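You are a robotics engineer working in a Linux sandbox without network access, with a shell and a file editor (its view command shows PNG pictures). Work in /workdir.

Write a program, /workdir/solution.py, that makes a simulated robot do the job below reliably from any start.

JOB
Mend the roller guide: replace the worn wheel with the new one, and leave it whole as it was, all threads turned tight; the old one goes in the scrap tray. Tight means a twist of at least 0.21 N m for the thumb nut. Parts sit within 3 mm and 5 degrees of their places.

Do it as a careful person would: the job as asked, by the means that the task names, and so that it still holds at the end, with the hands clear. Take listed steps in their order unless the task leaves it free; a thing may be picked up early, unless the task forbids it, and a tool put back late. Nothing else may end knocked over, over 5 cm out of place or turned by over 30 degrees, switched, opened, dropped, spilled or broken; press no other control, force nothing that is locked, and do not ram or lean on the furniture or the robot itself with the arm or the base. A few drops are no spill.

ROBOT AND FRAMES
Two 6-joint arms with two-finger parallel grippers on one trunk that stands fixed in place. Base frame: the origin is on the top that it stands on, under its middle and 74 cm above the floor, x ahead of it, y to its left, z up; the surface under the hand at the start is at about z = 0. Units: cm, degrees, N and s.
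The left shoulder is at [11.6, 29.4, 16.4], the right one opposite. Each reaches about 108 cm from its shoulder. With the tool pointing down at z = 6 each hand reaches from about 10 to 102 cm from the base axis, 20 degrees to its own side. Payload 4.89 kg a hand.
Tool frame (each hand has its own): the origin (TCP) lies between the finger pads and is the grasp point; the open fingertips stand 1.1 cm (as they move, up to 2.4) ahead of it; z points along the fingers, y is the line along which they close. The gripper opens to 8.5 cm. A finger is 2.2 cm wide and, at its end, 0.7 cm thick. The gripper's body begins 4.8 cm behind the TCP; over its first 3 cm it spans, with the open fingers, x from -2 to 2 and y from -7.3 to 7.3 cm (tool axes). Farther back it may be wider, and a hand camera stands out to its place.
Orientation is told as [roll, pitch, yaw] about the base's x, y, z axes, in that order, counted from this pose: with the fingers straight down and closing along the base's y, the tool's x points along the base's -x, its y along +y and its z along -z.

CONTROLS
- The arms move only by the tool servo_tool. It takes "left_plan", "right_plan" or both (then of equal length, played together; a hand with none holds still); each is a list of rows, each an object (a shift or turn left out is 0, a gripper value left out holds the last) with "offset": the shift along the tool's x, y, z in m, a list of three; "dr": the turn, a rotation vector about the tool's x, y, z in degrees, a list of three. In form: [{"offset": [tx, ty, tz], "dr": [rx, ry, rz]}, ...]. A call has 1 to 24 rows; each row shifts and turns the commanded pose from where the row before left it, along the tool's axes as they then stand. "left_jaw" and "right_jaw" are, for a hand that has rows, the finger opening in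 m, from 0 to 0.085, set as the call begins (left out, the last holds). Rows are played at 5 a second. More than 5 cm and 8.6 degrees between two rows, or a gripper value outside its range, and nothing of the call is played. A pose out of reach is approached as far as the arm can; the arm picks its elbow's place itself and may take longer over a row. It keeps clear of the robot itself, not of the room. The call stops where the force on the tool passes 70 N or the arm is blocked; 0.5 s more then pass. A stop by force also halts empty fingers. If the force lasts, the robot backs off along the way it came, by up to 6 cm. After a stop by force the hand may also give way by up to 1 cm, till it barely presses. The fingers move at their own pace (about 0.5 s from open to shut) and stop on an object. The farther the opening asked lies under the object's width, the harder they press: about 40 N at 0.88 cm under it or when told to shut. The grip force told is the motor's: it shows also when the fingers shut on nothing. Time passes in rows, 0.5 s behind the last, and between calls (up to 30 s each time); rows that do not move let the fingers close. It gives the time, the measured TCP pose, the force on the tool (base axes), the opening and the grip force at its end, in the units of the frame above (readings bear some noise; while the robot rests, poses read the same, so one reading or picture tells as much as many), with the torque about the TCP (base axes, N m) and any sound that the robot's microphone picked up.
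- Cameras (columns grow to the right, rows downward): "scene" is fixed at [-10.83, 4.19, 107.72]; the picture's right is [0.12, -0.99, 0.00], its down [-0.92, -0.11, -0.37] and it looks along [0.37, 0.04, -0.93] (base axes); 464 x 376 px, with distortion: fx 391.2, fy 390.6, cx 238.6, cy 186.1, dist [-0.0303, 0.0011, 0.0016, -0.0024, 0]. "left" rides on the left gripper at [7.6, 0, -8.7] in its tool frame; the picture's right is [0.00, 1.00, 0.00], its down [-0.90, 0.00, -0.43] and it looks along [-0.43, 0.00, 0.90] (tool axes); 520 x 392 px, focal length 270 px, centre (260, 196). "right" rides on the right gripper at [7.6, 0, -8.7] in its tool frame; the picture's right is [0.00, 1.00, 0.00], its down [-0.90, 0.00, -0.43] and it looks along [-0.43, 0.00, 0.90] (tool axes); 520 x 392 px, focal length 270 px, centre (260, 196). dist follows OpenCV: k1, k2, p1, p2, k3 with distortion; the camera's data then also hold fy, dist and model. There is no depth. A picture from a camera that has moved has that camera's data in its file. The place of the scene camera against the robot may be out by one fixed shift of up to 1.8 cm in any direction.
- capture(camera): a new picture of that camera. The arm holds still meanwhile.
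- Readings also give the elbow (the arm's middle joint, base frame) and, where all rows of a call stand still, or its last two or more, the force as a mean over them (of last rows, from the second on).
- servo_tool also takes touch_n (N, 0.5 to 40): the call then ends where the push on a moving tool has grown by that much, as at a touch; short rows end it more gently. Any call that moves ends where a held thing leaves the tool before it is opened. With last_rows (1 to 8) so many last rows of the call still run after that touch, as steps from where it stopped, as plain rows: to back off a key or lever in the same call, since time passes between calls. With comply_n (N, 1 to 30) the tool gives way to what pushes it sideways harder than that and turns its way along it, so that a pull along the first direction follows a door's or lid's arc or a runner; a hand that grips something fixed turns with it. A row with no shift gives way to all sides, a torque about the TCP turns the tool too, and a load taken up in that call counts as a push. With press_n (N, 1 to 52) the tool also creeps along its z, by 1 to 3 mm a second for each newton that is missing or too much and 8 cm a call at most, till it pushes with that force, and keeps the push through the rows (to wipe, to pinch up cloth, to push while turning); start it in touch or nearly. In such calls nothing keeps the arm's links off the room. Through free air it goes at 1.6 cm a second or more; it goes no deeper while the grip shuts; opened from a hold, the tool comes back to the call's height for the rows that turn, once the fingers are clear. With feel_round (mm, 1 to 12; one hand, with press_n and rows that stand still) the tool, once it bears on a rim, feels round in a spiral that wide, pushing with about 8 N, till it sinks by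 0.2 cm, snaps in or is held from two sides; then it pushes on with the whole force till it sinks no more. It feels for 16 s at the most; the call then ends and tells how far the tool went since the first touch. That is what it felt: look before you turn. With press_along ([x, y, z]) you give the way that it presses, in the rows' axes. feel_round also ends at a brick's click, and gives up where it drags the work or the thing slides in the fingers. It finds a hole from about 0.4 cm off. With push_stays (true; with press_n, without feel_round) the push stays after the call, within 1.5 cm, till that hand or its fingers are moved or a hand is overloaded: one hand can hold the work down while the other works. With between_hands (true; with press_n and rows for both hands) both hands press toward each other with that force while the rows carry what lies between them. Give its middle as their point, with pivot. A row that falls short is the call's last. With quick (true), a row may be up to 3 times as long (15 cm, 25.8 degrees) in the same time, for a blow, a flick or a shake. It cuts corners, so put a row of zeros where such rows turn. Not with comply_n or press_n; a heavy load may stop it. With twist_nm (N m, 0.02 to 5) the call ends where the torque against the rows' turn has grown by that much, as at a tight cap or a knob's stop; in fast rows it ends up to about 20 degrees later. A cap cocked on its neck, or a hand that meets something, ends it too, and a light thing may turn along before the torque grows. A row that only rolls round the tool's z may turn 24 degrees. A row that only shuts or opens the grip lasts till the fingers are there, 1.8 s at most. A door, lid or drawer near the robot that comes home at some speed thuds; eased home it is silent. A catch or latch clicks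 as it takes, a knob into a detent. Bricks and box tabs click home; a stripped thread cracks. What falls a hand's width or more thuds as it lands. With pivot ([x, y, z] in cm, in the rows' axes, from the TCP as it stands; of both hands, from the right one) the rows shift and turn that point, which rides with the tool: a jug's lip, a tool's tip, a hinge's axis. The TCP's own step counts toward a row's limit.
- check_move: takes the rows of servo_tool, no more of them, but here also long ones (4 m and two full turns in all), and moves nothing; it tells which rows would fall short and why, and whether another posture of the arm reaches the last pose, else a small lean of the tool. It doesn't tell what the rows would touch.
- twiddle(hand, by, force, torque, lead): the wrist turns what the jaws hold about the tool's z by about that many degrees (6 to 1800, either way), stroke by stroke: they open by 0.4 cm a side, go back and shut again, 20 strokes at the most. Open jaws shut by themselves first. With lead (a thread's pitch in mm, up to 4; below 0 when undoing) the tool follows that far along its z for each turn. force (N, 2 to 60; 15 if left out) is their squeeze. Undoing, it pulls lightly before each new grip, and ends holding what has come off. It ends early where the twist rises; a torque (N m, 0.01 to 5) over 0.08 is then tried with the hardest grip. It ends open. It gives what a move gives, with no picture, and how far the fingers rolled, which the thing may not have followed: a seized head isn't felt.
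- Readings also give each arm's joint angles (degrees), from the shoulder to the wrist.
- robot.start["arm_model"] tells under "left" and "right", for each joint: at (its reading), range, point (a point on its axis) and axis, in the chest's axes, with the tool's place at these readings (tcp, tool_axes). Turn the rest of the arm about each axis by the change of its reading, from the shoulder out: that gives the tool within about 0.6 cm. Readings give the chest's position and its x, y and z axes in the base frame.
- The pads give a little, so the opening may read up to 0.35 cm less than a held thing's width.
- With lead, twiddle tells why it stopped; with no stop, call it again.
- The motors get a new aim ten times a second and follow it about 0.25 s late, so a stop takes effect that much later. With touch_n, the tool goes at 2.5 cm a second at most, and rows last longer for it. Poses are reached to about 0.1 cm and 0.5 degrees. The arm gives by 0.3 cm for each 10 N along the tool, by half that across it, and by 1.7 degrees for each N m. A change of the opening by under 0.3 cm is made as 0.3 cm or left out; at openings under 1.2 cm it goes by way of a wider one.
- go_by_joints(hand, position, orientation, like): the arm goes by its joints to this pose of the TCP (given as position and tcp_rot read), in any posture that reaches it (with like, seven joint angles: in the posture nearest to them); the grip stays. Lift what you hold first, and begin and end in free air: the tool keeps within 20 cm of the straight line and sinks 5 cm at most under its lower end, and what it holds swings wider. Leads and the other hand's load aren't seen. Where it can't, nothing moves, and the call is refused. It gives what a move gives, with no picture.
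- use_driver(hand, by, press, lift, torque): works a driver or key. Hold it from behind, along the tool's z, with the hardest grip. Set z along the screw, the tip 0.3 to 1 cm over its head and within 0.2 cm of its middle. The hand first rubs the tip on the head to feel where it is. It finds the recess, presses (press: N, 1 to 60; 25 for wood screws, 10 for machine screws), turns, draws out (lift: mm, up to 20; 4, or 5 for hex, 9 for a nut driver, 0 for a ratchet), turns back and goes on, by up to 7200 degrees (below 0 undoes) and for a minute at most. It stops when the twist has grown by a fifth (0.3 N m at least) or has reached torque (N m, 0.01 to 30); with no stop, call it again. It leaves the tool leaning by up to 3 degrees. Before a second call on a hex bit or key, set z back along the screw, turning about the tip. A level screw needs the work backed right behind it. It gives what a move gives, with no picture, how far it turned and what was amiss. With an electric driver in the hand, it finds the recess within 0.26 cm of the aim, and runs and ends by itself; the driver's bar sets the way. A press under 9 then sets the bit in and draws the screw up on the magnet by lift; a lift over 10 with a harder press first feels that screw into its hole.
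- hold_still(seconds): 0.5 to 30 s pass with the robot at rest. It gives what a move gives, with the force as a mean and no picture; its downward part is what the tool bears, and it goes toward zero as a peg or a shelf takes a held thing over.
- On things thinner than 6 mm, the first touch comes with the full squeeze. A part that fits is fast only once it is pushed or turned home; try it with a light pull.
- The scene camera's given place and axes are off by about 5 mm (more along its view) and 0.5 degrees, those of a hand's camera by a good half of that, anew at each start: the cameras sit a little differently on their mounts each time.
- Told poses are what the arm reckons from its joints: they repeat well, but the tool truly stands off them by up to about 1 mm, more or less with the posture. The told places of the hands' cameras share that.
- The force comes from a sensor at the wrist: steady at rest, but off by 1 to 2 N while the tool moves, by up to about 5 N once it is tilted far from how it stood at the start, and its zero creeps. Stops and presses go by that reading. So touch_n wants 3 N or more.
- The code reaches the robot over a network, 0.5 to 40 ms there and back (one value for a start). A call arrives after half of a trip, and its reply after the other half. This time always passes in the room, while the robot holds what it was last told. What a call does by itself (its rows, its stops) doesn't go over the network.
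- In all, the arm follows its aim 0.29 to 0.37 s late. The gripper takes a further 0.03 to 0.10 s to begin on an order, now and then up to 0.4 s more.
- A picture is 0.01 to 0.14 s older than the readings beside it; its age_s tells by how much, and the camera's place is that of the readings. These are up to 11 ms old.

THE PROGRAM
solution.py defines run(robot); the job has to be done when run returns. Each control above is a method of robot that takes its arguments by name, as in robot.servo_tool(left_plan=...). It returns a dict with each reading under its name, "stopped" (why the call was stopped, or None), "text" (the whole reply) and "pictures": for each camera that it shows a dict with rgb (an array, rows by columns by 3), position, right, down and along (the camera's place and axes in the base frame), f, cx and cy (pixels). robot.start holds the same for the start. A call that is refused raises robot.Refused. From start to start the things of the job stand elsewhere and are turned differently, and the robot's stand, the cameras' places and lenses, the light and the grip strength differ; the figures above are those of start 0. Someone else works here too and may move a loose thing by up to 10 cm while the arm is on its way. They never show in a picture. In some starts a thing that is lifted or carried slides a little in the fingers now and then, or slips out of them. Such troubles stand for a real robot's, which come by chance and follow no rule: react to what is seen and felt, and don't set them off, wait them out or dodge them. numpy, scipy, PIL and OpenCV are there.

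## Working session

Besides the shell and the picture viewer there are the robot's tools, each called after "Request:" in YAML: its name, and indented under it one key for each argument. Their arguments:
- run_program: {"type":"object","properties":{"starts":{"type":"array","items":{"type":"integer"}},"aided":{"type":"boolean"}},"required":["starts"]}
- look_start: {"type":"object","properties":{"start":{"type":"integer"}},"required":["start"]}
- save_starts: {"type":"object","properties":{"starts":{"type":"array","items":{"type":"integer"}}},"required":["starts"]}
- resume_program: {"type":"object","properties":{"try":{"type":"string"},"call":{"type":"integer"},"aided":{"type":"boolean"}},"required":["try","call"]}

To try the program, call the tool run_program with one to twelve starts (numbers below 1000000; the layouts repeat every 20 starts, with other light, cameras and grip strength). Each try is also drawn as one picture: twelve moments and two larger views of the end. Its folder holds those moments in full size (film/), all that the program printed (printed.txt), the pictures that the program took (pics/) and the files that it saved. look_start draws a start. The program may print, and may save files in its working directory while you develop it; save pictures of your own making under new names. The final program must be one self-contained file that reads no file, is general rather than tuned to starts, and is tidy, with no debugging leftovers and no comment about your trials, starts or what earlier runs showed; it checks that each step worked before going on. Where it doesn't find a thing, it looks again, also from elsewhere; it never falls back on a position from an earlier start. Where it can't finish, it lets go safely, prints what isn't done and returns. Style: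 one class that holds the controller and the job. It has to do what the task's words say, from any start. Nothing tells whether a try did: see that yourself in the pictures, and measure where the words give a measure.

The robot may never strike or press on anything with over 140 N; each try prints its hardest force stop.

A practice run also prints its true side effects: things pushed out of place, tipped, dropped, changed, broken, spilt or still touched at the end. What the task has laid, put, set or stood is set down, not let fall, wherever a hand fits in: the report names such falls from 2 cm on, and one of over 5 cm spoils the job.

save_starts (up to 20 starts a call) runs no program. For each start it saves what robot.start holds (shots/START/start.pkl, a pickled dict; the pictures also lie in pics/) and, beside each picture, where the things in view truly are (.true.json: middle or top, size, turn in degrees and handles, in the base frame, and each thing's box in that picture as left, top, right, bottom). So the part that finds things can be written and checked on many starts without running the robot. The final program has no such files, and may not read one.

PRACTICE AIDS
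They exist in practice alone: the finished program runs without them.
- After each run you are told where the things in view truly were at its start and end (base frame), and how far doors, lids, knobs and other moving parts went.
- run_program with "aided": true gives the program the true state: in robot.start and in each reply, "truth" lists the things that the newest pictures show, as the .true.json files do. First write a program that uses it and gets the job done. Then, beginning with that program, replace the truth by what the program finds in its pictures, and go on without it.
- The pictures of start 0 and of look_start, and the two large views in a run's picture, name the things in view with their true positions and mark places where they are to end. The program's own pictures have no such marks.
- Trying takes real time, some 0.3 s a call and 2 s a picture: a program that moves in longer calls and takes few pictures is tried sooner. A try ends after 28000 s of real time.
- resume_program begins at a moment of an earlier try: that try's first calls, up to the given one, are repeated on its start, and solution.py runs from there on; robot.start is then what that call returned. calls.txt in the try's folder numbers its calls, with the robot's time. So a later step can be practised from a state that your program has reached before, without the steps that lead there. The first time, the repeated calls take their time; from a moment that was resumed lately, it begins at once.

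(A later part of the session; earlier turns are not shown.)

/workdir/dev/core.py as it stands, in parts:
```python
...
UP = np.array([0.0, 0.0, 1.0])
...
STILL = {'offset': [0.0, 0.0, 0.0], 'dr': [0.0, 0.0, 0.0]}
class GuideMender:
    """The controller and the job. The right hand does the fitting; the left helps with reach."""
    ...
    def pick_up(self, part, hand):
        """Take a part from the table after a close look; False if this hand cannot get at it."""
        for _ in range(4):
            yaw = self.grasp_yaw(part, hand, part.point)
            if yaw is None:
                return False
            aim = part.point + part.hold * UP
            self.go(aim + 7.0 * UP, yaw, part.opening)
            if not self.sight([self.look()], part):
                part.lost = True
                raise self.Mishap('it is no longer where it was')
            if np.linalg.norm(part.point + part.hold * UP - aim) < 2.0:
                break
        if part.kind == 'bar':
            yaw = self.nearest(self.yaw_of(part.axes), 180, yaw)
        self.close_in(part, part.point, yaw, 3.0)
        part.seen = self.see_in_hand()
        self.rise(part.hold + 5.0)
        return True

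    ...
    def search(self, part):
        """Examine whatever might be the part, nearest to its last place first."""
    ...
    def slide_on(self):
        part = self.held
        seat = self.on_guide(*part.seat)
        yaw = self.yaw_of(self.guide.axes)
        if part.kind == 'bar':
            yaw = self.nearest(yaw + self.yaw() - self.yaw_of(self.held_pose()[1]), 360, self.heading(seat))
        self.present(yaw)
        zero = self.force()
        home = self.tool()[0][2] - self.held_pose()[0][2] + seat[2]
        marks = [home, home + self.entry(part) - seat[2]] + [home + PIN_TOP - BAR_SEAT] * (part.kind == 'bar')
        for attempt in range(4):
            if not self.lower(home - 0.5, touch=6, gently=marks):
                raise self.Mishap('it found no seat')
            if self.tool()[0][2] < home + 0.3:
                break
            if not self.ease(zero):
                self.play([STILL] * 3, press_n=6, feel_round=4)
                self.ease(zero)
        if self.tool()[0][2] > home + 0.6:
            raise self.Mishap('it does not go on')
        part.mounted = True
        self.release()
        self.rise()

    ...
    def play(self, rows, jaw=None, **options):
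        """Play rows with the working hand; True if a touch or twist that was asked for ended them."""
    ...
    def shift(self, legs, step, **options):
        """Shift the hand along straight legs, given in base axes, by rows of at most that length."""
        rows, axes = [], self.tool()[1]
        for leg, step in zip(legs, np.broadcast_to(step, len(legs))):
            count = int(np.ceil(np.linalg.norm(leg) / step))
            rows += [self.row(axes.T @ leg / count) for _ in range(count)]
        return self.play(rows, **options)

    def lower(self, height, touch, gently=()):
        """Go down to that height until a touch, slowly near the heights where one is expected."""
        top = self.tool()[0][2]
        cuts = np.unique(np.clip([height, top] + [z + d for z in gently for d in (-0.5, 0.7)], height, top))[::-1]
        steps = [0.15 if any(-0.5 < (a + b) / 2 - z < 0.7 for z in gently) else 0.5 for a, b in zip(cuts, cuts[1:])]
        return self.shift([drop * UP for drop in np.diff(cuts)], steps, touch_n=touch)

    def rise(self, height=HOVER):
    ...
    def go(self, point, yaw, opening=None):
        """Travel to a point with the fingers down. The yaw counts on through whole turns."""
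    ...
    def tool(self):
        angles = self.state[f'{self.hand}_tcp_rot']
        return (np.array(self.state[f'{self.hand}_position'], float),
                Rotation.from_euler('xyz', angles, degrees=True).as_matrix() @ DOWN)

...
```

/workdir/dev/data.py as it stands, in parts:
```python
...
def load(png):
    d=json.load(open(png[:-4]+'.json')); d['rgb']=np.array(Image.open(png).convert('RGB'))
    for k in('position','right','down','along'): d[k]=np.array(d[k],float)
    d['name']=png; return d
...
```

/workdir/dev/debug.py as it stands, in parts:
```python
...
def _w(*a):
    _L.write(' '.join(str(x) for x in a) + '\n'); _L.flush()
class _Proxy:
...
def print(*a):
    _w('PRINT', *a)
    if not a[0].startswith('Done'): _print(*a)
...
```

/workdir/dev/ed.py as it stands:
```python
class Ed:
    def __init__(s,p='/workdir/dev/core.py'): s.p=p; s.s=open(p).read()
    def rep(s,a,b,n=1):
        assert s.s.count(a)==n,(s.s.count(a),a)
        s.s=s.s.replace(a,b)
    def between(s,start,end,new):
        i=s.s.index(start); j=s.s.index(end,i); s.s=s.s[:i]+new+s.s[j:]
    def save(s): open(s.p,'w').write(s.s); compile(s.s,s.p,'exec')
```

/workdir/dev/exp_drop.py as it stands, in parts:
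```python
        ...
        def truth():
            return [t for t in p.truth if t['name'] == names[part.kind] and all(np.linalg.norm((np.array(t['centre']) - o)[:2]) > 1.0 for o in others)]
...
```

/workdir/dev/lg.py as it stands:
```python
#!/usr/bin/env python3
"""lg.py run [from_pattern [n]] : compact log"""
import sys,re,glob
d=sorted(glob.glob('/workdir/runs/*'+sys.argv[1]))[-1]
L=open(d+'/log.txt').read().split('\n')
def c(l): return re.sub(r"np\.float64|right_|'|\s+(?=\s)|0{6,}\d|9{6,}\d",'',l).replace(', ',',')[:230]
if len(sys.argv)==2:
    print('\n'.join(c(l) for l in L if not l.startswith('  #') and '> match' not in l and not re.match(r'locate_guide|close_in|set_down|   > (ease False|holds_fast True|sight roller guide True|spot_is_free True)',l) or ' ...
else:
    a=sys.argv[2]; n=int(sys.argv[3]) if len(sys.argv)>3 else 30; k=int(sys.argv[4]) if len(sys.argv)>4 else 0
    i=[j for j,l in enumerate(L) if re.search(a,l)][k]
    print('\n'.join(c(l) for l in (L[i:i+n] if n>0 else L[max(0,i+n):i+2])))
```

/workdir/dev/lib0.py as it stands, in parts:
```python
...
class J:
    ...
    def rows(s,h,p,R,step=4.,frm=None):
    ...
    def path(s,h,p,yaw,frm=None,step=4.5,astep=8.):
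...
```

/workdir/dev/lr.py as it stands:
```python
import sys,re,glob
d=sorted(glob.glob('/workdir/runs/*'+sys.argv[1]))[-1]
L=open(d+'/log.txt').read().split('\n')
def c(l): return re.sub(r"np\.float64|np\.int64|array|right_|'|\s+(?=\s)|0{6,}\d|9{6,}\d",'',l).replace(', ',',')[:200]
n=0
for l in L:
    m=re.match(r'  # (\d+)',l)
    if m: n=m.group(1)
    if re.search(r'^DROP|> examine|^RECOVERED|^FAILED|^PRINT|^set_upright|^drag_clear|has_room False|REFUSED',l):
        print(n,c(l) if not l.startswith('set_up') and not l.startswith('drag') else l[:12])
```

```bash
cd /workdir; python dev/lg.py 014_start34 '^fit spacer' 75 | grep -v -e '> match' -e 'check' | cut -c1-175 | sed -n '14,42p'; echo ...; python dev/lg.py 014_start34 '^fit upper' 60 1 | grep -v -e '> match' -e 'check' | cut -c1-175 | sed -n '22,40p'; python - <<'E'
import pickle
T=pickle.load(open('/workdir/runs/014_start34/truth.pkl','rb'))
for t in T:
    if 250<t[0]<380: print(t[0],t[1][0].round(0),[(x['name'][:7],x['centre'],x['tilt']) for x in t[3] if 'centre' in x and abs(x['centre'][0]-26.4)<2 and abs(x['centre'][1]-10)<2])
E
```

```text
 # 274 446.8 r 5 [16.11,-10.94,5.94] [0.1,-0.4,90.3] F [0.48,0.18,0.01] T [0.03,0.09,0.03] w 3.96 0.0 
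 # 275 448.0 r 3 [16.11,-10.94,5.94] [0.0,0.1,89.8] F [0.82,0.01,0.14] T [-0.01,0.18,0.02] w 3.96 0.1 
 # 276 450.1 r 7 {touch_n: 8} [16.1,-10.93,2.99] [0.0,0.1,89.8] F [-0.1,0.4,-0.4] T [-0.05,0.0,0.0] w 3.96 0.1 
 # 277 451.1 r 1 {jaw: (0.015)} [16.1,-10.93,3.0] [0.0,0.1,89.8] F [0.28,0.02,-0.07] T [-0.03,0.08,0.01] w 2.12 28.2 
 # 278 capture
 TRUE held black spacer [ 0.07 -0. 2.1 ] tilt 0 yaw -103.0
 > see_in_hand (array([-0.22,0.02,3.29]),array([ 0. ,-0.06,-0. ])) grasp [0.01 0. 3. ]
 # 279 452.2 r 2 [16.1,-10.94,7.92] [0.0,0.1,89.8] F [0.8,0.2,-1.4] T [-0.01,0.14,-0.02] w 2.12 23.8 
slide_on 
present 89.97970279114983 
 # 280 453.1 r 1 [16.08,-10.96,7.89] [0.0,0.1,89.8] F [0.8,-0.1,-1.6] T [0.04,0.14,-0.02] w 2.12 24.3 
 # 281 455.2 r 7 [26.31,10.12,17.65] [-0.1,0.0,90.2] F [0.6,-0.6,-0.6] T [0.08,0.1,0.01] w 2.12 24.8 
 # 282 456.0 r 1 [26.42,9.95,16.48] [-0.2,-0.1,89.8] F [0.5,0.0,0.4] T [-0.01,0.08,0.0] w 2.12 24.6 
 # 283 456.9 r 1 [26.43,9.95,16.5] [-0.2,-0.1,89.8] F [0.44,0.1,0.32] T [-0.05,0.09,0.01] w 2.12 24.7 
 # 284 capture
 TRUE held black spacer [0.05 0.04 2.1 ] tilt 0 yaw -103.0
 > see_in_hand (array([-0.22,0.01,3.28]),array([ 0. ,-0.72,-0. ])) grasp [0.01 0. 3. ]
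 # 285 458.4 r 4 [26.36,10.06,12.66] [0.3,0.0,89.8] F [0.56,0.93,-0.02] T [-0.16,0.13,0.02] w 2.12 25.0 
 # 286 459.6 r 3 [26.46,10.07,12.67] [0.3,0.0,90.3] F [0.14,0.35,-0.18] T [-0.03,0.05,0.02] w 2.12 24.5 
 # 287 460.9 r 3 [26.36,10.06,12.75] [-0.2,-0.1,89.9] F [0.85,0.1,-0.04] T [-0.01,0.17,0.0] w 2.12 24.5 
 # 288 462.1 r 3 [26.4,9.94,12.64] [-0.2,-0.1,89.8] F [1.53,0.13,0.2] T [0.0,0.27,0.0] w 2.12 24.8 
 # 289 463.3 r 3 [26.39,10.03,12.76] [0.3,0.0,90.3] F [0.87,0.16,-0.36] T [-0.07,0.16,-0.03] w 2.12 24.7 
 # 290 469.0 r 24 {touch_n: 6} [26.41,10.06,7.1] [0.3,0.0,90.3] F [0.2,-0.4,1.3] T [0.06,0.05,-0.01] w 2.12 24.1 STOP 
 # 291 470.1 r 1 {jaw: 0.04} [26.41,10.06,7.09] [0.3,0.0,90.3] F [0.1,-0.23,0.58] T [0.08,0.04,0.0] w 4.04 0.0 
 # 292 471.5 r 4 [26.39,10.07,16.47] [0.3,0.0,90.3] F [0.8,0.1,-0.7] T [0.0,0.13,-0.05] w 4.04 0.0 
locate_guide 
 # 293 474.6 r 12 [26.4,10.02,21.07] [0.1,0.4,179.8] F [1.0,0.3,-1.2] T [-0.03,0.17,-0.01] w 4.04 0.0 
 # 294 475.4 r 1 [26.39,10.02,21.05] [0.1,0.4,179.7] F [0.88,0.13,-1.16] T [-0.05,0.15,-0.01] w 4.04 0.1 
 # 295 capture
...
 TRUE held wheel [-0.14 -0.01 1.72] tilt 0 yaw -127.0
 > see_in_hand (array([-0.08,0.03,2.84]),array([-0. ,0.02,0. ])) grasp [-0.06 -0. 2.82]
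 # 355 571.4 r 3 [38.48,-2.07,7.9] [0.0,-0.2,44.8] F [1.0,0.6,-0.8] T [-0.06,0.16,-0.01] w 5.16 28.0 
slide_on 
present 89.98310903328945 
 # 356 573.5 r 7 [26.27,10.02,17.49] [0.2,0.4,90.1] F [1.0,0.4,-1.3] T [-0.06,0.15,0.0] w 5.16 28.5 
 # 357 574.3 r 1 [26.46,10.01,16.49] [-0.2,-0.3,90.1] F [0.7,0.4,-0.5] T [-0.06,0.12,0.0] w 5.16 28.1 
 # 358 575.1 r 1 [26.43,9.99,16.49] [-0.2,-0.3,90.1] F [0.38,0.53,-0.34] T [-0.1,0.05,0.0] w 5.16 28.2 
 # 359 capture
 TRUE held wheel [-0. 0.04 1.69] tilt 0 yaw -81.0
 > see_in_hand (array([-0.1 ,0.02,2.83]),array([ 0. ,0.4,-0. ])) grasp [-0.06 -0. 2.82]
 # 360 576.6 r 4 [26.36,9.99,12.52] [-0.1,-0.1,90.1] F [0.31,0.38,-0.23] T [-0.02,0.06,0.02] w 5.16 28.1 
 # 361 577.9 r 3 [26.39,9.89,12.52] [-0.1,-0.1,90.1] F [0.1,0.15,-0.05] T [0.01,0.1,0.01] w 5.16 28.1 
 # 362 579.1 r 3 [26.39,10.0,12.5] [0.4,0.0,90.1] F [0.06,-0.48,-0.69] T [0.09,0.04,0.02] w 5.16 28.2 
 # 363 580.4 r 3 [26.4,9.9,12.57] [-0.1,0.3,89.7] F [0.23,-0.01,-0.39] T [0.05,0.02,0.01] w 5.16 28.4 
 # 364 581.6 r 3 [26.36,9.98,12.52] [0.0,-0.1,90.1] F [0.55,0.41,-0.67] T [-0.01,0.12,0.02] w 5.16 28.4 
 # 365 585.6 r 20 {touch_n: 6} [26.41,9.95,9.0] [0.0,-0.1,90.1] F [0.4,0.6,1.4] T [-0.07,0.09,0.01] w 5.16 28.0 STOP 
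 # 366 586.7 r 1 {jaw: 0.07} [26.41,9.94,8.99] [0.0,-0.1,90.1] F [0.41,0.73,1.14] T [-0.14,0.14,0.01] w 7.08 0.0 
 # 367 588.1 r 4 [26.36,9.95,16.53] [0.0,-0.1,90.1] F [0.3,0.6,-0.4] T [-0.06,0.07,-0.01] w 7.08 0.1 
252 [17. 33.  3.] [('guide b', [26.4, 10.0, 5.1], 0)]
258 [26. 10. 16.] [('wheel', [26.4, 10.0, 14.7], 0), ('guide b', [26.4, 10.0, 5.1], 0)]
266 [26. 10. 21.] [('wheel', [26.4, 10.0, 3.0], 0), ('guide b', [26.4, 10.0, 5.1], 0)]
269 [26. 10. 21.] [('wheel', [26.4, 10.0, 3.0], 0), ('guide b', [26.4, 10.0, 5.1], 0)]
273 [ 16. -11.  10.] [('wheel', [26.4, 10.0, 3.0], 0), ('guide b', [26.4, 10.0, 5.1], 0)]
278 [ 16. -11.   3.] [('wheel', [26.4, 10.0, 3.0], 0), ('guide b', [26.4, 10.0, 5.1], 0)]
284 [26. 10. 16.] [('wheel', [26.4, 10.0, 3.0], 0), ('black s', [26.4, 9.9, 14.4], 0), ('guide b', [26.4, 10.0, 5.1], 0)]
295 [26. 10. 21.] [('wheel', [26.4, 10.0, 3.0], 0), ('black s', [26.4, 10.0, 5.0], 0), ('guide b', [26.4, 10.0, 5.1], 0)]
299 [26. 10. 21.] [('wheel', [26.4, 10.0, 3.0], 0), ('black s', [26.4, 10.0, 5.0], 0), ('guide b', [26.4, 10.0, 5.1], 0)]
304 [39. -2. 10.] [('wheel', [26.4, 10.0, 3.0], 0), ('guide b', [26.4, 10.0, 5.1], 0)]
308 [39. -2.  3.] [('wheel', [26.4, 10.0, 3.0], 0), ('guide b', [26.4, 10.0, 5.1], 0)]
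313 [26. 10. 17.] [('wheel', [26.4, 10.0, 3.0], 0), ('black s', [26.4, 10.0, 5.0], 0), ('wheel', [26.4, 10.0, 14.8], 0), ('guide b', [26.4, 10.0, 5.1], 0)]
342 [26. 10. 21.] [('wheel', [26.4, 10.0, 3.0], 0), ('black s', [26.4, 10.0, 5.0], 0), ('guide b', [26.4, 10.0, 5.1], 0)]
346 [38. -2. 10.] [('wheel', [26.4, 10.0, 3.0], 0), ('guide b', [26.4, 10.0, 5.1], 0)]
354 [38. -2.  3.] [('wheel', [26.4, 10.0, 3.0], 0), ('guide b', [26.4, 10.0, 5.1], 0)]
359 [26. 10. 16.] [('wheel', [26.4, 10.0, 3.0], 0), ('black s', [26.4, 10.0, 5.0], 0), ('wheel', [26.4, 10.0, 14.8], 0), ('guide b', [26.4, 10.0, 5.1], 0)]
370 [26. 10. 21.] [('wheel', [26.4, 10.0, 3.0], 0), ('wheel', [26.4, 10.0, 7.0], 0), ('guide b', [26.4, 10.0, 5.1], 0)]
374 [26. 10. 21.] [('wheel', [26.4, 10.0, 3.0], 0), ('wheel', [26.4, 10.0, 7.0], 0), ('guide b', [26.4, 10.0, 5.1], 0)]
378 [13. 10. 10.] [('wheel', [26.4, 10.0, 3.0], 0), ('black s', [26.4, 10.0, 5.0], 0), ('wheel', [26.4, 10.0, 7.0], 0), ('guide b', [26.4, 10.0, 5.1], 0)]
```

```bash
cd /workdir; cat > dev/st.py <<'E'
import re,glob,sys
seat={'new wheel':1.9,'spacer':4.1,'upper wheel':5.9,'tie bar':8.2}
out={k:[] for k in seat}
for d in sorted(sum([glob.glob(f'/workdir/runs/{r}_*') for r in sys.argv[1:]],[])):
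    L=open(d+'/log.txt').read().split('\n'); name=None; on=False
    for l in L:
        if l.startswith('fit '): name=l[4:].strip(); on=False
        if l.startswith('slide_on'): on=True; zs=[]
        if l.startswith('back_off'): on=False
        m=re.search(r'grasp \[\s*(\S+)\s+(\S+)\s+(\S+?)\s*\]',l)
        if m: g=float(m.group(3))
        if on and 'touch_n' in l and 'STOP' in l:
            z=float(re.search(r'\} \[[^,]+, [^,]+, ([^\]]+)\]',l).group(1)); zs.append(round(z-g-seat[name],2))
            if len(zs)==1: out[name].append(zs)
for k,v in out.items(): print(k,' '.join(str(x[0]) if len(x)==1 else str(x) for x in v))
E
python dev/st.py 011 014
```

```text
new wheel 0.02 0.03 -0.02 0.0 -0.04 -0.02 0.03 0.02 -0.02 0.03 0.01 0.01 0.0 -0.01 0.0 -0.01 [6.82, -0.01] 0.0 0.01 0.02 -0.0 0.01 [6.83, -0.08] -0.01
spacer -0.04 0.02 -0.04 0.01 [2.05, 0.05] 0.01 0.01 0.01 0.01 0.01 0.02 -0.04 0.04 -0.01 0.0 0.0 -0.02 0.01 -0.01 0.01 0.0 -0.02 -0.01 0.01
upper wheel -0.01 [2.84, 0.02] [2.91, 0.01] -0.02 0.0 -0.01 0.0 -0.02 0.0 -0.01 0.03 0.01 0.03 -0.02 0.02 -0.01 -0.0 -0.02 -0.01 0.02 [0.63, 0.61, 0.63, 0.61] 0.28 0.01 -0.01 -0.0
tie bar [0.65, 0.02] 0.04 0.05 0.01 0.01 0.08 0.06 0.03 0.03 0.02 0.02 0.06 0.2 [0.33, 0.31, 0.3, 0.29] [2.0, 0.05] 0.04 0.07 0.04 0.03 0.02 0.07 0.04 0.07
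```

```bash
cd /workdir; for s in 21 30 36 22 32 34; do echo == $s; python dev/lr.py 014_start$s | grep -v Done | cut -c1-170; done; for s in 21 30 36; do python dev/lg.py 014_start$s 'slipped' -6 | grep '#' | cut -c1-120; echo; done;  python dev/lg.py 014_start22 'slipped' -6 | grep '#' | cut -c1-120; echo; python dev/lg.py 014_start22 'slipped' -6 1 | grep '#' | cut -c1-120
```

```text
== 21
169 PRINT With the tie bar: it slipped out of the fingers.
190  > examine tie bar [16.62 8.87 0. ] (([16.74,8.79,1. ]),0,184.42496347427368,3) TRUE [([16.6,8.7,0.6],0,-86.0)]
190  > has_room False
190 drag_clear t
217  > examine tie bar [11.88 8.6 0. ] (([11.87,8.58,1. ]),0,185.3653392791748,2) TRUE [([11.9,8.4,0.6],0,-85.0)]
554 PRINT The guide is mended.
== 30
254 PRINT With the new wheel: it has slid in the fingers.
364 PRINT With the tie bar: it slipped out of the fingers.
382  > examine tie bar [ 22.11 -15.41 0. ] (([ 22.43,-15.51,1. ]),0,210.10824584960938,3) TRUE [([22.2,-15.6,0.6],0,-60.0)]
548 PRINT The guide is mended.
== 36
252 PRINT With the new wheel: it slipped out of the fingers.
273  > examine new wheel [25.62 17.02 0. ] (([25.55,16.78,1.64]),0,0,4) TRUE [([25.6,16.9,1.1],0,-96.0)]
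320 PRINT With the spacer: the fingers did not get it.
342  > examine spacer [30.5 16.71 0. ] (([30.58,16.58,1.19]),0,0,4) TRUE [([30.5,16.6,0.9],0,-97.0)]
571 PRINT The guide is mended.
== 22
145 PRINT With the thumb nut 2: it slipped out of the fingers.
166  > examine thumb nut 2 [32.13 26.11 0. ] (([32.17,25.98,1.74]),0,0,4) TRUE [([32.2,25.9,1.2],0,-6.0)]
257 PRINT With the new wheel: the fingers did not get it.
278  > examine new wheel [24.61 8.37 0. ] (([24.37,8.26,1.68]),0,0,4) TRUE [([24.5,8.2,1.1],0,167.0)]
278  > has_room False
278 set_upright 
308  > examine new wheel [14.65 14.76 0. ] (([14.55,14.66,1.53]),0,0,4) TRUE [([14.6,14.6,1.1],0,-102.0)]
324 PRINT With the new wheel: it has slid in the fingers.
383 PRINT With the spacer: it found no seat.
410 PRINT With the spacer: it found no seat.
483 PRINT With the tie bar: it slipped out of the fingers.
504  > examine tie bar [44.78 7.09 0. ] (([44.62,7. ,1. ]),0,178.4516830444336,4) TRUE [([44.7,6.8,0.6],0,-92.0)]
687 PRINT The guide is mended.
== 32
368 PRINT With the thumb nut 2: the fingers did not get it.
389  > examine thumb nut 2 [28.37 25.89 0. ] (([28.3,25.7,1.8]),0,0,4) TRUE [([28.3,25.7,1.2],0,-77.0)]
544 PRINT The guide is mended.
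== 34
331 PRINT With the upper wheel: it does not go on.
382 PRINT With the tie bar: the fingers did not get it.
403  > examine tie bar [19.04 11.31 0. ] (([19.03,11.25,1. ]),0,181.05976235866547,3) TRUE [([19.0,11.2,0.6],0,-89.0)]
403  > has_room False
403 drag_clear t
427  > examine tie bar [14.2 11.2 0. ] (([14.29,11.16,1. ]),0,181.1635503768921,3) TRUE [([14.2,11.1,0.6],0,-89.0)]
604 PRINT The guide is mended.
 # 166 302.9 r 6 {touch_n: 18} [26.4,4.98,13.64] [0.1,0.0,90.3] F [-0.2,0.7,-3.6] T [-0.07,0.01,0.0] w 2.79 40.4 
 # 167 304.0 r 2 [26.47,4.98,16.49] [0.2,0.0,90.3] F [-0.7,1.2,-3.8] T [-0.15,-0.08,-0.02] w 2.79 40.3 
 # 168 check every row is in reach
 # 169 306.0 r 5 [13.66,9.85,9.28] [0.0,0.1,90.2] F [-0.2,0.5,-0.1] T [-0.05,0.0,0.02] w 2.12 0.0 STOP [heard: thud,stop

 # 362 583.1 r 1 {jaw: (0.020)} [22.08,-15.54,2.59] [0.2,-0.2,119.9] F [0.11,-0.71,-0.09] T [-0.04,-0.03,-0.06] w 2.8 32
 # 363 capture
 # 364 584.6 r 3 [22.11,-15.53,7.67] [0.0,-0.2,119.9] F [0.0,0.2,-0.8] T [-0.03,-0.01,-0.03] w 2.13 0.0 STOP [stopped in

 # 250 408.3 r 1 {jaw: (0.045)} [24.66,16.91,2.83] [-0.2,0.2,90.0] F [0.25,0.0,-0.02] T [0.03,0.03,0.01] w 5.2 20.9 
 # 251 capture
 # 252 409.6 r 3 [24.67,16.89,7.9] [0.1,0.0,90.0] F [0.1,-0.1,-0.6] T [0.05,-0.01,-0.01] w 4.44 0.0 STOP [stopped in row

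 # 142 264.3 r 2 [31.47,18.29,16.51] [-0.2,0.0,-139.8] F [0.5,0.9,-0.3] T [-0.12,0.08,0.0] w 3.12 38.5 
 # 143 check every row is in reach
 # 144 265.3 r 1 [31.48,18.29,17.42] [-0.2,0.1,-139.8] F [0.8,-0.2,-1.1] T [0.05,0.11,-0.01] w 3.12 38.7 
 # 145 267.8 r 11 [32.44,28.11,8.97] [0.1,0.2,145.2] F [1.3,0.5,-0.3] T [-0.05,0.17,0.01] w 2.44 0.0 STOP [heard: thud,s

 # 481 711.6 r 1 {jaw: (0.020)} [44.56,7.04,2.64] [0.1,0.0,90.1] F [0.94,0.67,0.71] T [-0.26,0.22,-0.09] w 2.8 40.0 
 # 482 capture
 # 483 712.8 r 2 [44.56,7.02,7.61] [-0.1,-0.1,90.1] F [1.5,0.1,-0.6] T [0.01,0.22,0.02] w 2.08 0.1 STOP [stopped in row 
```

```bash
cd /workdir; cat > /tmp/e3.py <<'E'
import sys; sys.path.insert(0,'/workdir/dev')
from ed import Ed
e=Ed()
e.rep('''        return self.shift([drop * UP for drop in np.diff(cuts)], steps, touch_n=touch)
''','''        touched = self.shift([drop * UP for drop in np.diff(cuts)], steps, touch_n=touch)
        return touched or self.tool()[0][2] > height + 0.3
''')
e.rep('''        if self.tool()[0][2] > home + 0.6:
''','''        if self.tool()[0][2] > home + (0.6 if part.kind == 'bar' else 1.0):
''')
e.rep('''            if not self.lower(home - 0.5, touch=6, gently=marks):''','''            if not self.lower(home - 0.6, touch=6, gently=marks):''')
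e.rep("        for attempt in range(4):\n            if not self.lower(home","        for _ in range(4):\n            if not self.lower(home")
e.save()
E
python /tmp/e3.py; cat > dev/exp_slip.py <<'E'

def run(robot):
    import zlib
    rng = np.random.default_rng(zlib.crc32(robot.start['text'].encode()) + 1)
    p = _Proxy(robot); p.m = m = GuideMender(p)
    done = set(); play = GuideMender.play; go = GuideMender.go; state = {'go': False, 'phase': 0}
    def go2(self, *a, **k):
        state['go'] = True
        try: return go(self, *a, **k)
        finally: state['go'] = False
    def play2(self, rows, jaw=None, **o):
        part = self.held
        if part and state['go'] and len(rows) > 3 and not part.lost:
            if part.kind == 'worn wheel': state['phase'] = 1
            key = (part.name, state['phase'])
            if key not in done:
                done.add(key)
                if rng.random() < 0.6:
                    f = rng.uniform(0, 0.6) if state['phase'] == 0 or part.kind == 'worn wheel' else rng.uniform(0.3, 0.9)
                    k = min(int(f * len(rows)), 8) if f < 0.3 else int(f * len(rows))
                    if k: play(self, rows[:k])
                    _w('DROP', part.name, self.tool()[0])
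                    self.held = None
                    play(self, rows[k:k + 2], part.size[1] + 0.8)
                    self.held = part
                    return play(self, [STILL], part.size[1] - 0.7)
        return play(self, rows, jaw, **o)
    GuideMender.go, GuideMender.play = go2, play2
    global _print
    pr = _print
    _print = lambda *a: pr(a[0][:110]) if 'slipped' not in a[0] else None
    try:
        m.run()
    except Exception:
        _w(_tb.format_exc()); pr(_tb.format_exc()[-500:])
E
cat dev/core.py dev/debug.py dev/exp_slip.py > solution.py; python -m py_compile solution.py; rm -rf __pycache__
```

```text
(no output)
```

Request:
run_program:
  starts: [40,42,44,45,47,49,52,53,54,57]
  aided: true

```text
start 40: the program ran to its end; ended at 1406 s after 895 calls; force stops 0; side effects: lg bar was dropped, not set down; lg low1 was dropped, not set down; lg high1 was dropped, not set down; picture: runs/015_start40/film.png
truly, at the start (base frame, cm): wheel middle [26.5, 17.4, 3.0], turned -90.0 degrees; wheel middle [26.5, 17.4, 7.0], turned -90.0 degrees; wheel middle [12.9, 27.8, 1.1], turned 24.0 degrees; wheel middle [26.5, 10.0, 7.0], turned -90.0 degrees; wheel middle [26.5, 2.6, 3.0], turned -90.0 degrees; wheel middle [26.5, 2.6, 7.0], turned -90.0 degrees; tie bar middle [26.5, 10.0, 8.8], turned -90.0 degrees; thumb nut middle [26.5, 23.2, 10.6], turned -90.0 degrees; thumb nut middle [26.5, -3.2, 10.6], turned -90.0 degrees; worn wheel middle [26.5, 10.0, 3.0], turned -90.0 degrees; scrap top [19.8, -21.6, 0.4], turned -93.0 degrees; leaflet middle [48.3, 18.3, 13.3], turned -75.0 degrees; guide base middle [26.5, 10.0, 5.1], turned -90.0 degrees
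truly, at the end (base frame, cm): wheel middle [26.4, 17.3, 3.0], turned -90.0 degrees; wheel middle [26.4, 17.3, 7.0], turned -90.0 degrees; wheel middle [26.4, 9.9, 3.0], turned -55.0 degrees; black spacer middle [26.4, 9.9, 5.0], turned -90.0 degrees; wheel middle [26.4, 9.9, 7.0], turned -140.0 degrees; wheel middle [26.4, 2.5, 3.0], turned -90.0 degrees; wheel middle [26.3, 2.5, 7.0], turned -90.0 degrees; tie bar middle [26.4, 10.0, 8.8], turned -90.0 degrees; thumb nut middle [26.4, 23.1, 10.6], turned 111.0 degrees; thumb nut middle [26.4, -3.3, 10.6], turned 18.0 degrees; worn wheel middle [19.8, -21.8, 1.5], turned 20.0 degrees; scrap top [19.8, -21.6, 0.4], turned -93.0 degrees; guide base middle [26.4, 9.9, 5.1], turned -90.0 degrees; leaflet middle [48.3, 18.3, 13.3], turned -75.0 degrees; scrap tray middle [19.8, -21.6, 1.8], turned -93.0 degrees
With the new wheel: the fingers did not get it.
With the upper wheel: the fingers did not get it.
With the tie bar: the fingers did not get it.
The guide is mended.

start 42: the program ran to its end; ended at 1405 s after 884 calls; force stops 0; side effects: lg high1 was dropped, not set down; lg bar was dropped, not set down; picture: runs/015_start42/film.png
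truly, at the start (base frame, cm): wheel middle [31.5, 12.4, 3.0], turned -90.0 degrees; wheel middle [31.5, 12.4, 7.0], turned -90.0 degrees; wheel middle [17.6, 13.4, 1.1], turned 179.0 degrees; wheel middle [31.5, 5.0, 7.0], turned -90.0 degrees; wheel middle [31.5, -2.4, 3.0], turned -90.0 degrees; wheel middle [31.5, -2.4, 7.0], turned -90.0 degrees; tie bar middle [31.5, 5.0, 8.8], turned -90.0 degrees; thumb nut middle [31.5, 18.2, 10.6], turned -90.0 degrees; thumb nut middle [31.5, -8.2, 10.6], turned -90.0 degrees; worn wheel middle [31.5, 5.0, 3.0], turned -90.0 degrees; scrap top [32.8, -23.5, 0.4], turned -122.0 degrees; leaflet middle [62.5, -2.3, 13.3], turned -105.0 degrees; scrap tray middle [32.8, -23.5, 1.8], turned -122.0 degrees; guide base middle [31.5, 5.0, 5.1], turned -90.0 degrees
truly, at the end (base frame, cm): wheel middle [31.4, 12.4, 3.0], turned -90.0 degrees; wheel middle [31.4, 12.4, 7.0], turned -90.0 degrees; wheel middle [31.5, 5.0, 3.0], turned 179.0 degrees; wheel middle [31.4, 5.0, 7.0], turned 0.0 degrees; wheel middle [31.4, -2.4, 3.0], turned -90.0 degrees; wheel middle [31.4, -2.4, 7.0], turned -90.0 degrees; tie bar middle [31.5, 4.9, 8.8], turned -90.0 degrees; thumb nut middle [33.1, 23.5, 1.5], turned -37.0 degrees; thumb nut middle [22.1, -13.9, 1.2], turned -95.0 degrees; worn wheel middle [32.7, -23.7, 1.5], turned 165.0 degrees; scrap top [32.8, -23.5, 0.4], turned -122.0 degrees; guide base middle [31.5, 5.0, 5.1], turned -90.0 degrees; leaflet middle [62.5, -2.3, 13.3], turned -105.0 degrees
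Stopped: the thumb nut 2 cannot be stood upright. Not done: fit the thumb nut 2; fit the thumb nut 1; check th

start 44: the program ran to its end; ended at 1673 s after 1121 calls; force stops 0; side effects: lg high1 was dropped, not set down; lg bar was dropped, not set down; lg low1 was dropped, not set down; picture: runs/015_start44/film.png
truly, at the start (base frame, cm): wheel middle [26.5, 12.4, 3.0], turned -90.0 degrees; wheel middle [26.5, 12.4, 7.0], turned -90.0 degrees; wheel middle [21.6, 28.9, 1.1], turned 87.0 degrees; wheel middle [26.5, 5.0, 7.0], turned -90.0 degrees; wheel middle [26.5, -2.4, 3.0], turned -90.0 degrees; black spacer middle [26.5, -2.4, 5.0], turned -90.0 degrees; wheel middle [26.5, -2.4, 7.0], turned -90.0 degrees; tie bar middle [26.5, 5.0, 8.8], turned -90.0 degrees; thumb nut middle [26.5, 18.2, 10.6], turned -90.0 degrees; thumb nut middle [26.5, -8.2, 10.6], turned -90.0 degrees; worn wheel middle [26.5, 5.0, 3.0], turned -90.0 degrees; scrap top [36.3, -23.5, 0.4], turned -91.0 degrees; leaflet middle [58.5, -3.5, 13.3], turned -89.0 degrees; scrap tray middle [36.3, -23.5, 1.8], turned -91.0 degrees; guide base middle [26.5, 5.0, 5.1], turned -90.0 degrees
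truly, at the end (base frame, cm): wheel middle [26.3, 12.4, 3.0], turned -90.0 degrees; wheel middle [26.3, 12.4, 7.0], turned -90.0 degrees; wheel middle [26.3, 5.0, 3.0], turned 171.0 degrees; wheel middle [26.3, 5.0, 7.0], turned 30.0 degrees; wheel middle [26.3, -2.4, 3.0], turned -90.0 degrees; black spacer middle [26.3, -2.4, 5.0], turned -90.0 degrees; wheel middle [26.3, -2.4, 7.0], turned -90.0 degrees; tie bar middle [26.3, 5.0, 8.8], turned -90.0 degrees; thumb nut middle [26.3, 18.2, 10.6], turned 123.0 degrees; thumb nut middle [26.3, -8.2, 10.6], turned 140.0 degrees; worn wheel middle [36.6, -23.7, 1.5], turned -165.0 degrees; scrap top [36.3, -23.5, 0.4], turned -91.0 degrees; guide base middle [26.3, 5.0, 5.1], turned -90.0 degrees; leaflet middle [58.5, -3.5, 13.3], turned -89.0 degrees; scrap tray middle [36.3, -23.5, 1.8], turned -91.0 degrees
With the new wheel: the fingers did not get it.
With the thumb nut 1: it has slid in the fingers.
The guide is mended.

start 45: the program ran to its end; ended at 2472 s after 1528 calls; force stops 0; side effects: lg high1 was dropped, not set down; lg low1 was dropped, not set down; lg worn was dropped, not set down; picture: runs/015_start45/film.png
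truly, at the start (base frame, cm): wheel middle [21.5, 17.4, 3.0], turned -90.0 degrees; wheel middle [21.5, 17.4, 7.0], turned -90.0 degrees; wheel middle [10.7, 20.5, 1.1], turned -76.0 degrees; wheel middle [21.5, 10.0, 7.0], turned -90.0 degrees; wheel middle [21.5, 2.6, 3.0], turned -90.0 degrees; wheel middle [21.5, 2.6, 7.0], turned -90.0 degrees; tie bar middle [21.5, 10.0, 8.8], turned -90.0 degrees; thumb nut middle [21.5, 23.2, 10.6], turned -90.0 degrees; thumb nut middle [21.5, -3.2, 10.6], turned -90.0 degrees; worn wheel middle [21.5, 10.0, 3.0], turned -90.0 degrees; scrap top [10.6, -12.1, 0.4], turned -90.0 degrees; leaflet middle [43.6, 1.3, 13.3], turned -97.0 degrees; guide base middle [21.5, 10.0, 5.1], turned -90.0 degrees
truly, at the end (base frame, cm): wheel middle [21.6, 17.4, 3.0], turned -90.0 degrees; wheel middle [21.6, 17.4, 7.0], turned -90.0 degrees; wheel middle [15.8, 16.4, 1.1], turned -54.0 degrees; black spacer middle [21.6, 9.9, 5.0], turned -167.0 degrees; wheel middle [12.8, 11.6, 1.1], turned -137.0 degrees; wheel middle [21.5, 2.6, 3.0], turned -90.0 degrees; wheel middle [21.5, 2.6, 7.0], turned -90.0 degrees; tie bar middle [34.0, 32.5, 0.6], turned -180.0 degrees; thumb nut middle [36.1, 41.0, 1.2], turned 14.0 degrees; thumb nut middle [40.0, -31.8, 1.2], turned 17.0 degrees; worn wheel middle [21.6, 10.0, 3.0], turned 40.0 degrees; scrap top [10.6, -12.1, 0.4], turned -90.0 degrees; guide base middle [21.5, 10.0, 5.1], turned -90.0 degrees; leaflet middle [43.6, 1.3, 13.3], turned -97.0 degrees; scrap tray middle [10.6, -12.1, 1.8], turned -90.0 degrees
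With the new wheel: it does not sit in its place.
With the new wheel: it does not sit in its place.
With the new wheel: it does not sit in its place.
With the upper wheel: the fingers met something.
With the upper wheel: the fingers did not get it.
With the upper wheel: the fingers did not get it.
With the upper wheel: the fingers did not get it.
With the upper wheel: the fingers did not get it.
With the upper wheel: the fingers did not get it.
With the upper wheel: the fingers did not get it.
Stopped: too many mishaps with the upper wheel. Not done: fit the upper wheel; fit the tie bar; fit the thumb

start 47: the program ran to its end; ended at 774 s after 455 calls; force stops 0; side effects: none; picture: runs/015_start47/film.png
truly, at the start (base frame, cm): wheel middle [31.5, 12.4, 3.0], turned -90.0 degrees; black spacer middle [31.5, 12.4, 5.0], turned -90.0 degrees; wheel middle [31.5, 12.4, 7.0], turned -90.0 degrees; wheel middle [42.5, 22.4, 1.1], turned 74.0 degrees; black spacer middle [31.5, 5.0, 5.0], turned -90.0 degrees; wheel middle [31.5, 5.0, 7.0], turned -90.0 degrees; wheel middle [31.5, -2.4, 3.0], turned -90.0 degrees; black spacer middle [31.5, -2.4, 5.0], turned -90.0 degrees; wheel middle [31.5, -2.4, 7.0], turned -90.0 degrees; tie bar middle [31.5, 5.0, 8.8], turned -90.0 degrees; thumb nut middle [31.5, 18.2, 10.6], turned -90.0 degrees; thumb nut middle [31.5, -8.2, 10.6], turned -90.0 degrees; worn wheel middle [31.5, 5.0, 3.0], turned -90.0 degrees; scrap top [33.4, -24.2, 0.4], turned -69.0 degrees; leaflet middle [55.3, -4.2, 13.3], turned -93.0 degrees; tape measure middle [69.0, -47.0, 3.3], turned -70.0 degrees
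truly, at the end (base frame, cm): wheel middle [31.4, 12.4, 3.0], turned -90.0 degrees; black spacer middle [31.4, 12.4, 5.0], turned -90.0 degrees; wheel middle [31.4, 12.4, 7.0], turned -90.0 degrees; wheel middle [42.5, 22.4, 1.1], turned 74.0 degrees; black spacer middle [31.4, 5.0, 5.0], turned -90.0 degrees; wheel middle [31.4, 5.0, 7.0], turned -90.0 degrees; wheel middle [31.4, -2.4, 3.0], turned -90.0 degrees; black spacer middle [31.4, -2.4, 5.0], turned -90.0 degrees; wheel middle [31.4, -2.4, 7.0], turned -90.0 degrees; tie bar middle [31.4, 5.0, 8.8], turned -90.0 degrees; thumb nut middle [23.1, 17.6, 1.5], turned -90.0 degrees; thumb nut middle [11.6, -14.0, 1.2], turned 100.0 degrees; worn wheel middle [31.4, 5.0, 3.0], turned -90.0 degrees; scrap top [33.4, -24.2, 0.4], turned -69.0 degrees; guide base middle [31.4, 5.0, 5.1], turned -90.0 degrees; leaflet middle [55.3, -4.2, 13.3], turned -93.0 degrees
Stopped: the thumb nut 2 cannot be stood upright. Not done: take off the thumb nut 2; take off the tie bar; ta

start 49: the program ran to its end; ended at 1595 s after 1059 calls; force stops 0; side effects: none; picture: runs/015_start49/film.png
truly, at the start (base frame, cm): wheel middle [26.5, 12.4, 3.0], turned -90.0 degrees; black spacer middle [26.5, 12.4, 5.0], turned -90.0 degrees; wheel middle [26.5, 12.4, 7.0], turned -90.0 degrees; wheel middle [37.0, 27.0, 1.1], turned 0.0 degrees; black spacer middle [26.5, 5.0, 5.0], turned -90.0 degrees; wheel middle [26.5, 5.0, 7.0], turned -90.0 degrees; wheel middle [26.5, -2.4, 3.0], turned -90.0 degrees; wheel middle [26.5, -2.4, 7.0], turned -90.0 degrees; tie bar middle [26.5, 5.0, 8.8], turned -90.0 degrees; thumb nut middle [26.5, 18.2, 10.6], turned -90.0 degrees; thumb nut middle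 [26.5, -8.2, 10.6], turned -90.0 degrees; worn wheel middle [26.5, 5.0, 3.0], turned -90.0 degrees; leaflet middle [48.1, -4.4, 13.3], turned -99.0 degrees
truly, at the end (base frame, cm): wheel middle [25.9, 12.2, 3.0], turned -95.0 degrees; black spacer middle [25.9, 12.2, 5.0], turned -95.0 degrees; wheel middle [25.9, 12.2, 7.0], turned -95.0 degrees; wheel middle [25.5, 4.9, 3.0], turned -4.0 degrees; black spacer middle [34.7, -10.9, 1.1], turned 90.0 degrees; wheel middle [13.0, -12.5, 1.1], turned -90.0 degrees; wheel middle [24.9, -2.5, 3.0], turned -94.0 degrees; black spacer middle [24.9, -2.5, 5.0], turned -94.0 degrees; wheel middle [24.9, -2.5, 7.0], turned -94.0 degrees; tie bar middle [13.0, 9.9, 0.6], turned -90.0 degrees; thumb nut middle [34.0, 34.1, 1.2], turned -75.0 degrees; thumb nut middle [32.8, -34.7, 1.2], turned 96.0 degrees; worn wheel middle [20.8, -27.9, 1.5], turned -4.0 degrees; scrap top [20.5, -28.8, 0.4], turned -66.0 degrees; leaflet middle [48.1, -4.4, 13.3], turned -99.0 degrees; guide base middle [25.4, 4.9, 5.1], turned -94.0 degrees
With the spacer: the fingers did not get it.
With the spacer: it is no longer where it was.
With the spacer: it is no longer where it was.
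With the spacer: it is no longer where it was.
With the spacer: it is no longer where it was.
With the spacer: it is no longer where it was.
With the spacer: it is no longer where it was.
With the spacer: it is no longer where it was.
Stopped: too many mishaps with the spacer. Not done: fit the spacer; fit the upper wheel; fit the tie bar; fit

start 52: the program ran to its end; ended at 1044 s after 672 calls; force stops 0; side effects: none; picture: runs/015_start52/film.png
truly, at the start (base frame, cm): wheel middle [21.5, 7.4, 3.0], turned -90.0 degrees; wheel middle [21.5, 7.4, 7.0], turned -90.0 degrees; wheel middle [33.5, 9.1, 1.1], turned -22.0 degrees; wheel middle [21.5, 0.0, 7.0], turned -90.0 degrees; wheel middle [21.5, -7.4, 3.0], turned -90.0 degrees; wheel middle [21.5, -7.4, 7.0], turned -90.0 degrees; tie bar middle [21.5, 0.0, 8.8], turned -90.0 degrees; thumb nut middle [21.5, 13.2, 10.6], turned -90.0 degrees; thumb nut middle [21.5, -13.2, 10.6], turned -90.0 degrees; worn wheel middle [21.5, 0.0, 3.0], turned -90.0 degrees; scrap top [28.8, -30.8, 0.4], turned -78.0 degrees; leaflet middle [51.6, 11.1, 13.3], turned -91.0 degrees; scrap tray middle [28.8, -30.8, 1.8], turned -78.0 degrees; tape measure middle [59.0, -52.0, 3.3], turned -70.0 degrees
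truly, at the end (base frame, cm): wheel middle [21.3, 7.4, 3.0], turned -90.0 degrees; wheel middle [21.3, 7.4, 7.0], turned -90.0 degrees; wheel middle [21.2, 0.0, 3.0], turned -54.0 degrees; wheel middle [21.2, 0.0, 7.0], turned -90.0 degrees; wheel middle [21.2, -7.4, 3.0], turned -90.0 degrees; wheel middle [21.2, -7.4, 7.0], turned -90.0 degrees; tie bar middle [21.2, -0.1, 8.8], turned -90.0 degrees; thumb nut middle [21.3, 13.1, 10.6], turned 79.0 degrees; thumb nut middle [21.2, -13.3, 10.6], turned 29.0 degrees; worn wheel middle [28.7, -31.3, 1.5], turned -16.0 degrees; scrap top [28.8, -30.8, 0.4], turned -78.0 degrees; guide base middle [21.3, -0.1, 5.1], turned -90.0 degrees; leaflet middle [51.6, 11.1, 13.3], turned -91.0 degrees
With the new wheel: the fingers did not get it.
The guide is mended.

start 53: the program ran to its end; ended at 2078 s after 1365 calls; force stops 0; side effects: lg high1 was dropped, not set down; lg bar was dropped, not set down; lg worn was dropped, not set down; picture: runs/015_start53/film.png
truly, at the start (base frame, cm): wheel middle [26.5, 12.4, 3.0], turned -90.0 degrees; wheel middle [26.5, 12.4, 7.0], turned -90.0 degrees; wheel middle [37.9, 13.7, 1.1], turned -136.0 degrees; wheel middle [26.5, 5.0, 7.0], turned -90.0 degrees; wheel middle [26.5, -2.4, 3.0], turned -90.0 degrees; wheel middle [26.5, -2.4, 7.0], turned -90.0 degrees; tie bar middle [26.5, 5.0, 8.8], turned -90.0 degrees; thumb nut middle [26.5, 18.2, 10.6], turned -90.0 degrees; thumb nut middle [26.5, -8.2, 10.6], turned -90.0 degrees; worn wheel middle [26.5, 5.0, 3.0], turned -90.0 degrees; scrap top [14.3, -23.2, 0.4], turned -123.0 degrees; leaflet middle [55.4, 14.5, 13.3], turned -85.0 degrees; guide base middle [26.5, 5.0, 5.1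], turned -90.0 degrees
truly, at the end (base frame, cm): wheel middle [26.4, 12.3, 3.0], turned -90.0 degrees; wheel middle [26.4, 12.3, 7.0], turned -90.0 degrees; wheel middle [26.4, 4.9, 3.0], turned 142.0 degrees; wheel middle [26.4, 4.9, 7.0], turned -78.0 degrees; wheel middle [26.4, -2.5, 3.0], turned -90.0 degrees; wheel middle [26.5, -2.5, 7.0], turned -90.0 degrees; tie bar middle [26.4, 4.9, 8.8], turned -90.0 degrees; thumb nut middle [26.5, 18.1, 10.6], turned 43.0 degrees; thumb nut middle [26.4, -8.3, 10.6], turned -15.0 degrees; worn wheel middle [14.2, -22.8, 1.5], turned -61.0 degrees; scrap top [14.3, -23.2, 0.4], turned -123.0 degrees; guide base middle [26.4, 4.9, 5.1], turned -90.0 degrees; leaflet middle [55.4, 14.5, 13.3], turned -85.0 degrees; scrap tray middle [14.3, -23.2, 1.8], turned -123.0 degrees
With the upper wheel: the fingers did not get it.
With the tie bar: the fingers did not get it.
The guide is mended.

start 54: the program ran to its end; ended at 1348 s after 901 calls; force stops 0; side effects: none; picture: runs/015_start54/film.png
truly, at the start (base frame, cm): wheel middle [26.5, 17.4, 3.0], turned -90.0 degrees; wheel middle [26.5, 17.4, 7.0], turned -90.0 degrees; wheel middle [17.4, 32.7, 1.1], turned -85.0 degrees; wheel middle [26.5, 10.0, 7.0], turned -90.0 degrees; wheel middle [26.5, 2.6, 3.0], turned -90.0 degrees; wheel middle [26.5, 2.6, 7.0], turned -90.0 degrees; tie bar middle [26.5, 10.0, 8.8], turned -90.0 degrees; thumb nut middle [26.5, 23.2, 10.6], turned -90.0 degrees; worn wheel middle [26.5, 10.0, 3.0], turned -90.0 degrees; leaflet middle [54.6, 22.5, 13.3], turned -94.0 degrees; scrap tray middle [30.1, -15.9, 1.8], turned -86.0 degrees; guide base middle [26.5, 10.0, 5.1], turned -90.0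 degrees
truly, at the end (base frame, cm): wheel middle [26.5, 17.4, 3.0], turned -89.0 degrees; wheel middle [26.5, 17.4, 7.0], turned -89.0 degrees; wheel middle [19.1, 39.8, 1.1], turned -84.0 degrees; wheel middle [34.5, 6.9, 1.1], turned -101.0 degrees; tie bar middle [13.0, 10.0, 0.6], turned -89.0 degrees; thumb nut middle [35.6, 32.5, 1.2], turned 114.0 degrees; guide base middle [26.6, 10.0, 5.1], turned -89.0 degrees
With the spacer: the fingers did not get it.
With the new wheel: the fingers did not get it.
With the new wheel: the hand does not get to its place.
With the new wheel: the hand does not get to its place.
With the new wheel: the hand does not get to its place.
With the new wheel: the hand does not get to its place.
With the new wheel: the hand does not get to its place.
With the new wheel: the hand does not get to its place.
Stopped: too many mishaps with the new wheel. Not done: fit the new wheel; fit the spacer; fit the upper wheel

start 57: the program ran to its end; ended at 1779 s after 1125 calls; force stops 0; side effects: lg bar was dropped, not set down; lg low1 was dropped, not set down; lg worn was dropped, not set down; picture: runs/015_start57/film.png
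truly, at the start (base frame, cm): wheel middle [31.5, 7.4, 3.0], turned -90.0 degrees; wheel middle [31.5, 7.4, 7.0], turned -90.0 degrees; wheel middle [30.5, 28.4, 1.1], turned -68.0 degrees; wheel middle [31.5, 0.0, 7.0], turned -90.0 degrees; wheel middle [31.5, -7.4, 3.0], turned -90.0 degrees; wheel middle [31.5, -7.4, 7.0], turned -90.0 degrees; tie bar middle [31.5, 0.0, 8.8], turned -90.0 degrees; thumb nut middle [31.5, 13.2, 10.6], turned -90.0 degrees; thumb nut middle [31.5, -13.2, 10.6], turned -90.0 degrees; worn wheel middle [31.5, 0.0, 3.0], turned -90.0 degrees; scrap top [25.0, -31.6, 0.4], turned -83.0 degrees; leaflet middle [62.7, 13.3, 13.3], turned -80.0 degrees; guide base middle [31.5, 0.0, 5.1], turned -90.0 degrees; tape measure middle [69.0, -52.0, 3.3], turned -70.0 degrees
truly, at the end (base frame, cm): wheel middle [31.3, 7.4, 3.0], turned -90.0 degrees; wheel middle [31.3, 7.4, 7.0], turned -90.0 degrees; wheel middle [31.3, 0.0, 3.0], turned 113.0 degrees; wheel middle [31.3, 0.0, 7.0], turned -38.0 degrees; wheel middle [31.3, -7.5, 3.0], turned -90.0 degrees; wheel middle [31.3, -7.4, 7.0], turned -90.0 degrees; tie bar middle [31.3, 0.0, 8.8], turned -90.0 degrees; thumb nut middle [31.3, 13.2, 10.6], turned -8.0 degrees; thumb nut middle [31.4, -13.2, 10.6], turned 33.0 degrees; worn wheel middle [25.2, -31.8, 1.5], turned 116.0 degrees; scrap top [25.0, -31.6, 0.4], turned -83.0 degrees; guide base middle [31.3, 0.0, 5.1], turned -90.0 degrees; scrap tray middle [25.0, -31.6, 1.8], turned -83.0 degrees; leaflet middle [62.7, 13.3, 13.3], turned -80.0 degrees
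With the worn wheel: the fingers did not get it.
With the tie bar: the fingers did not get it.
The guide is mended.
```

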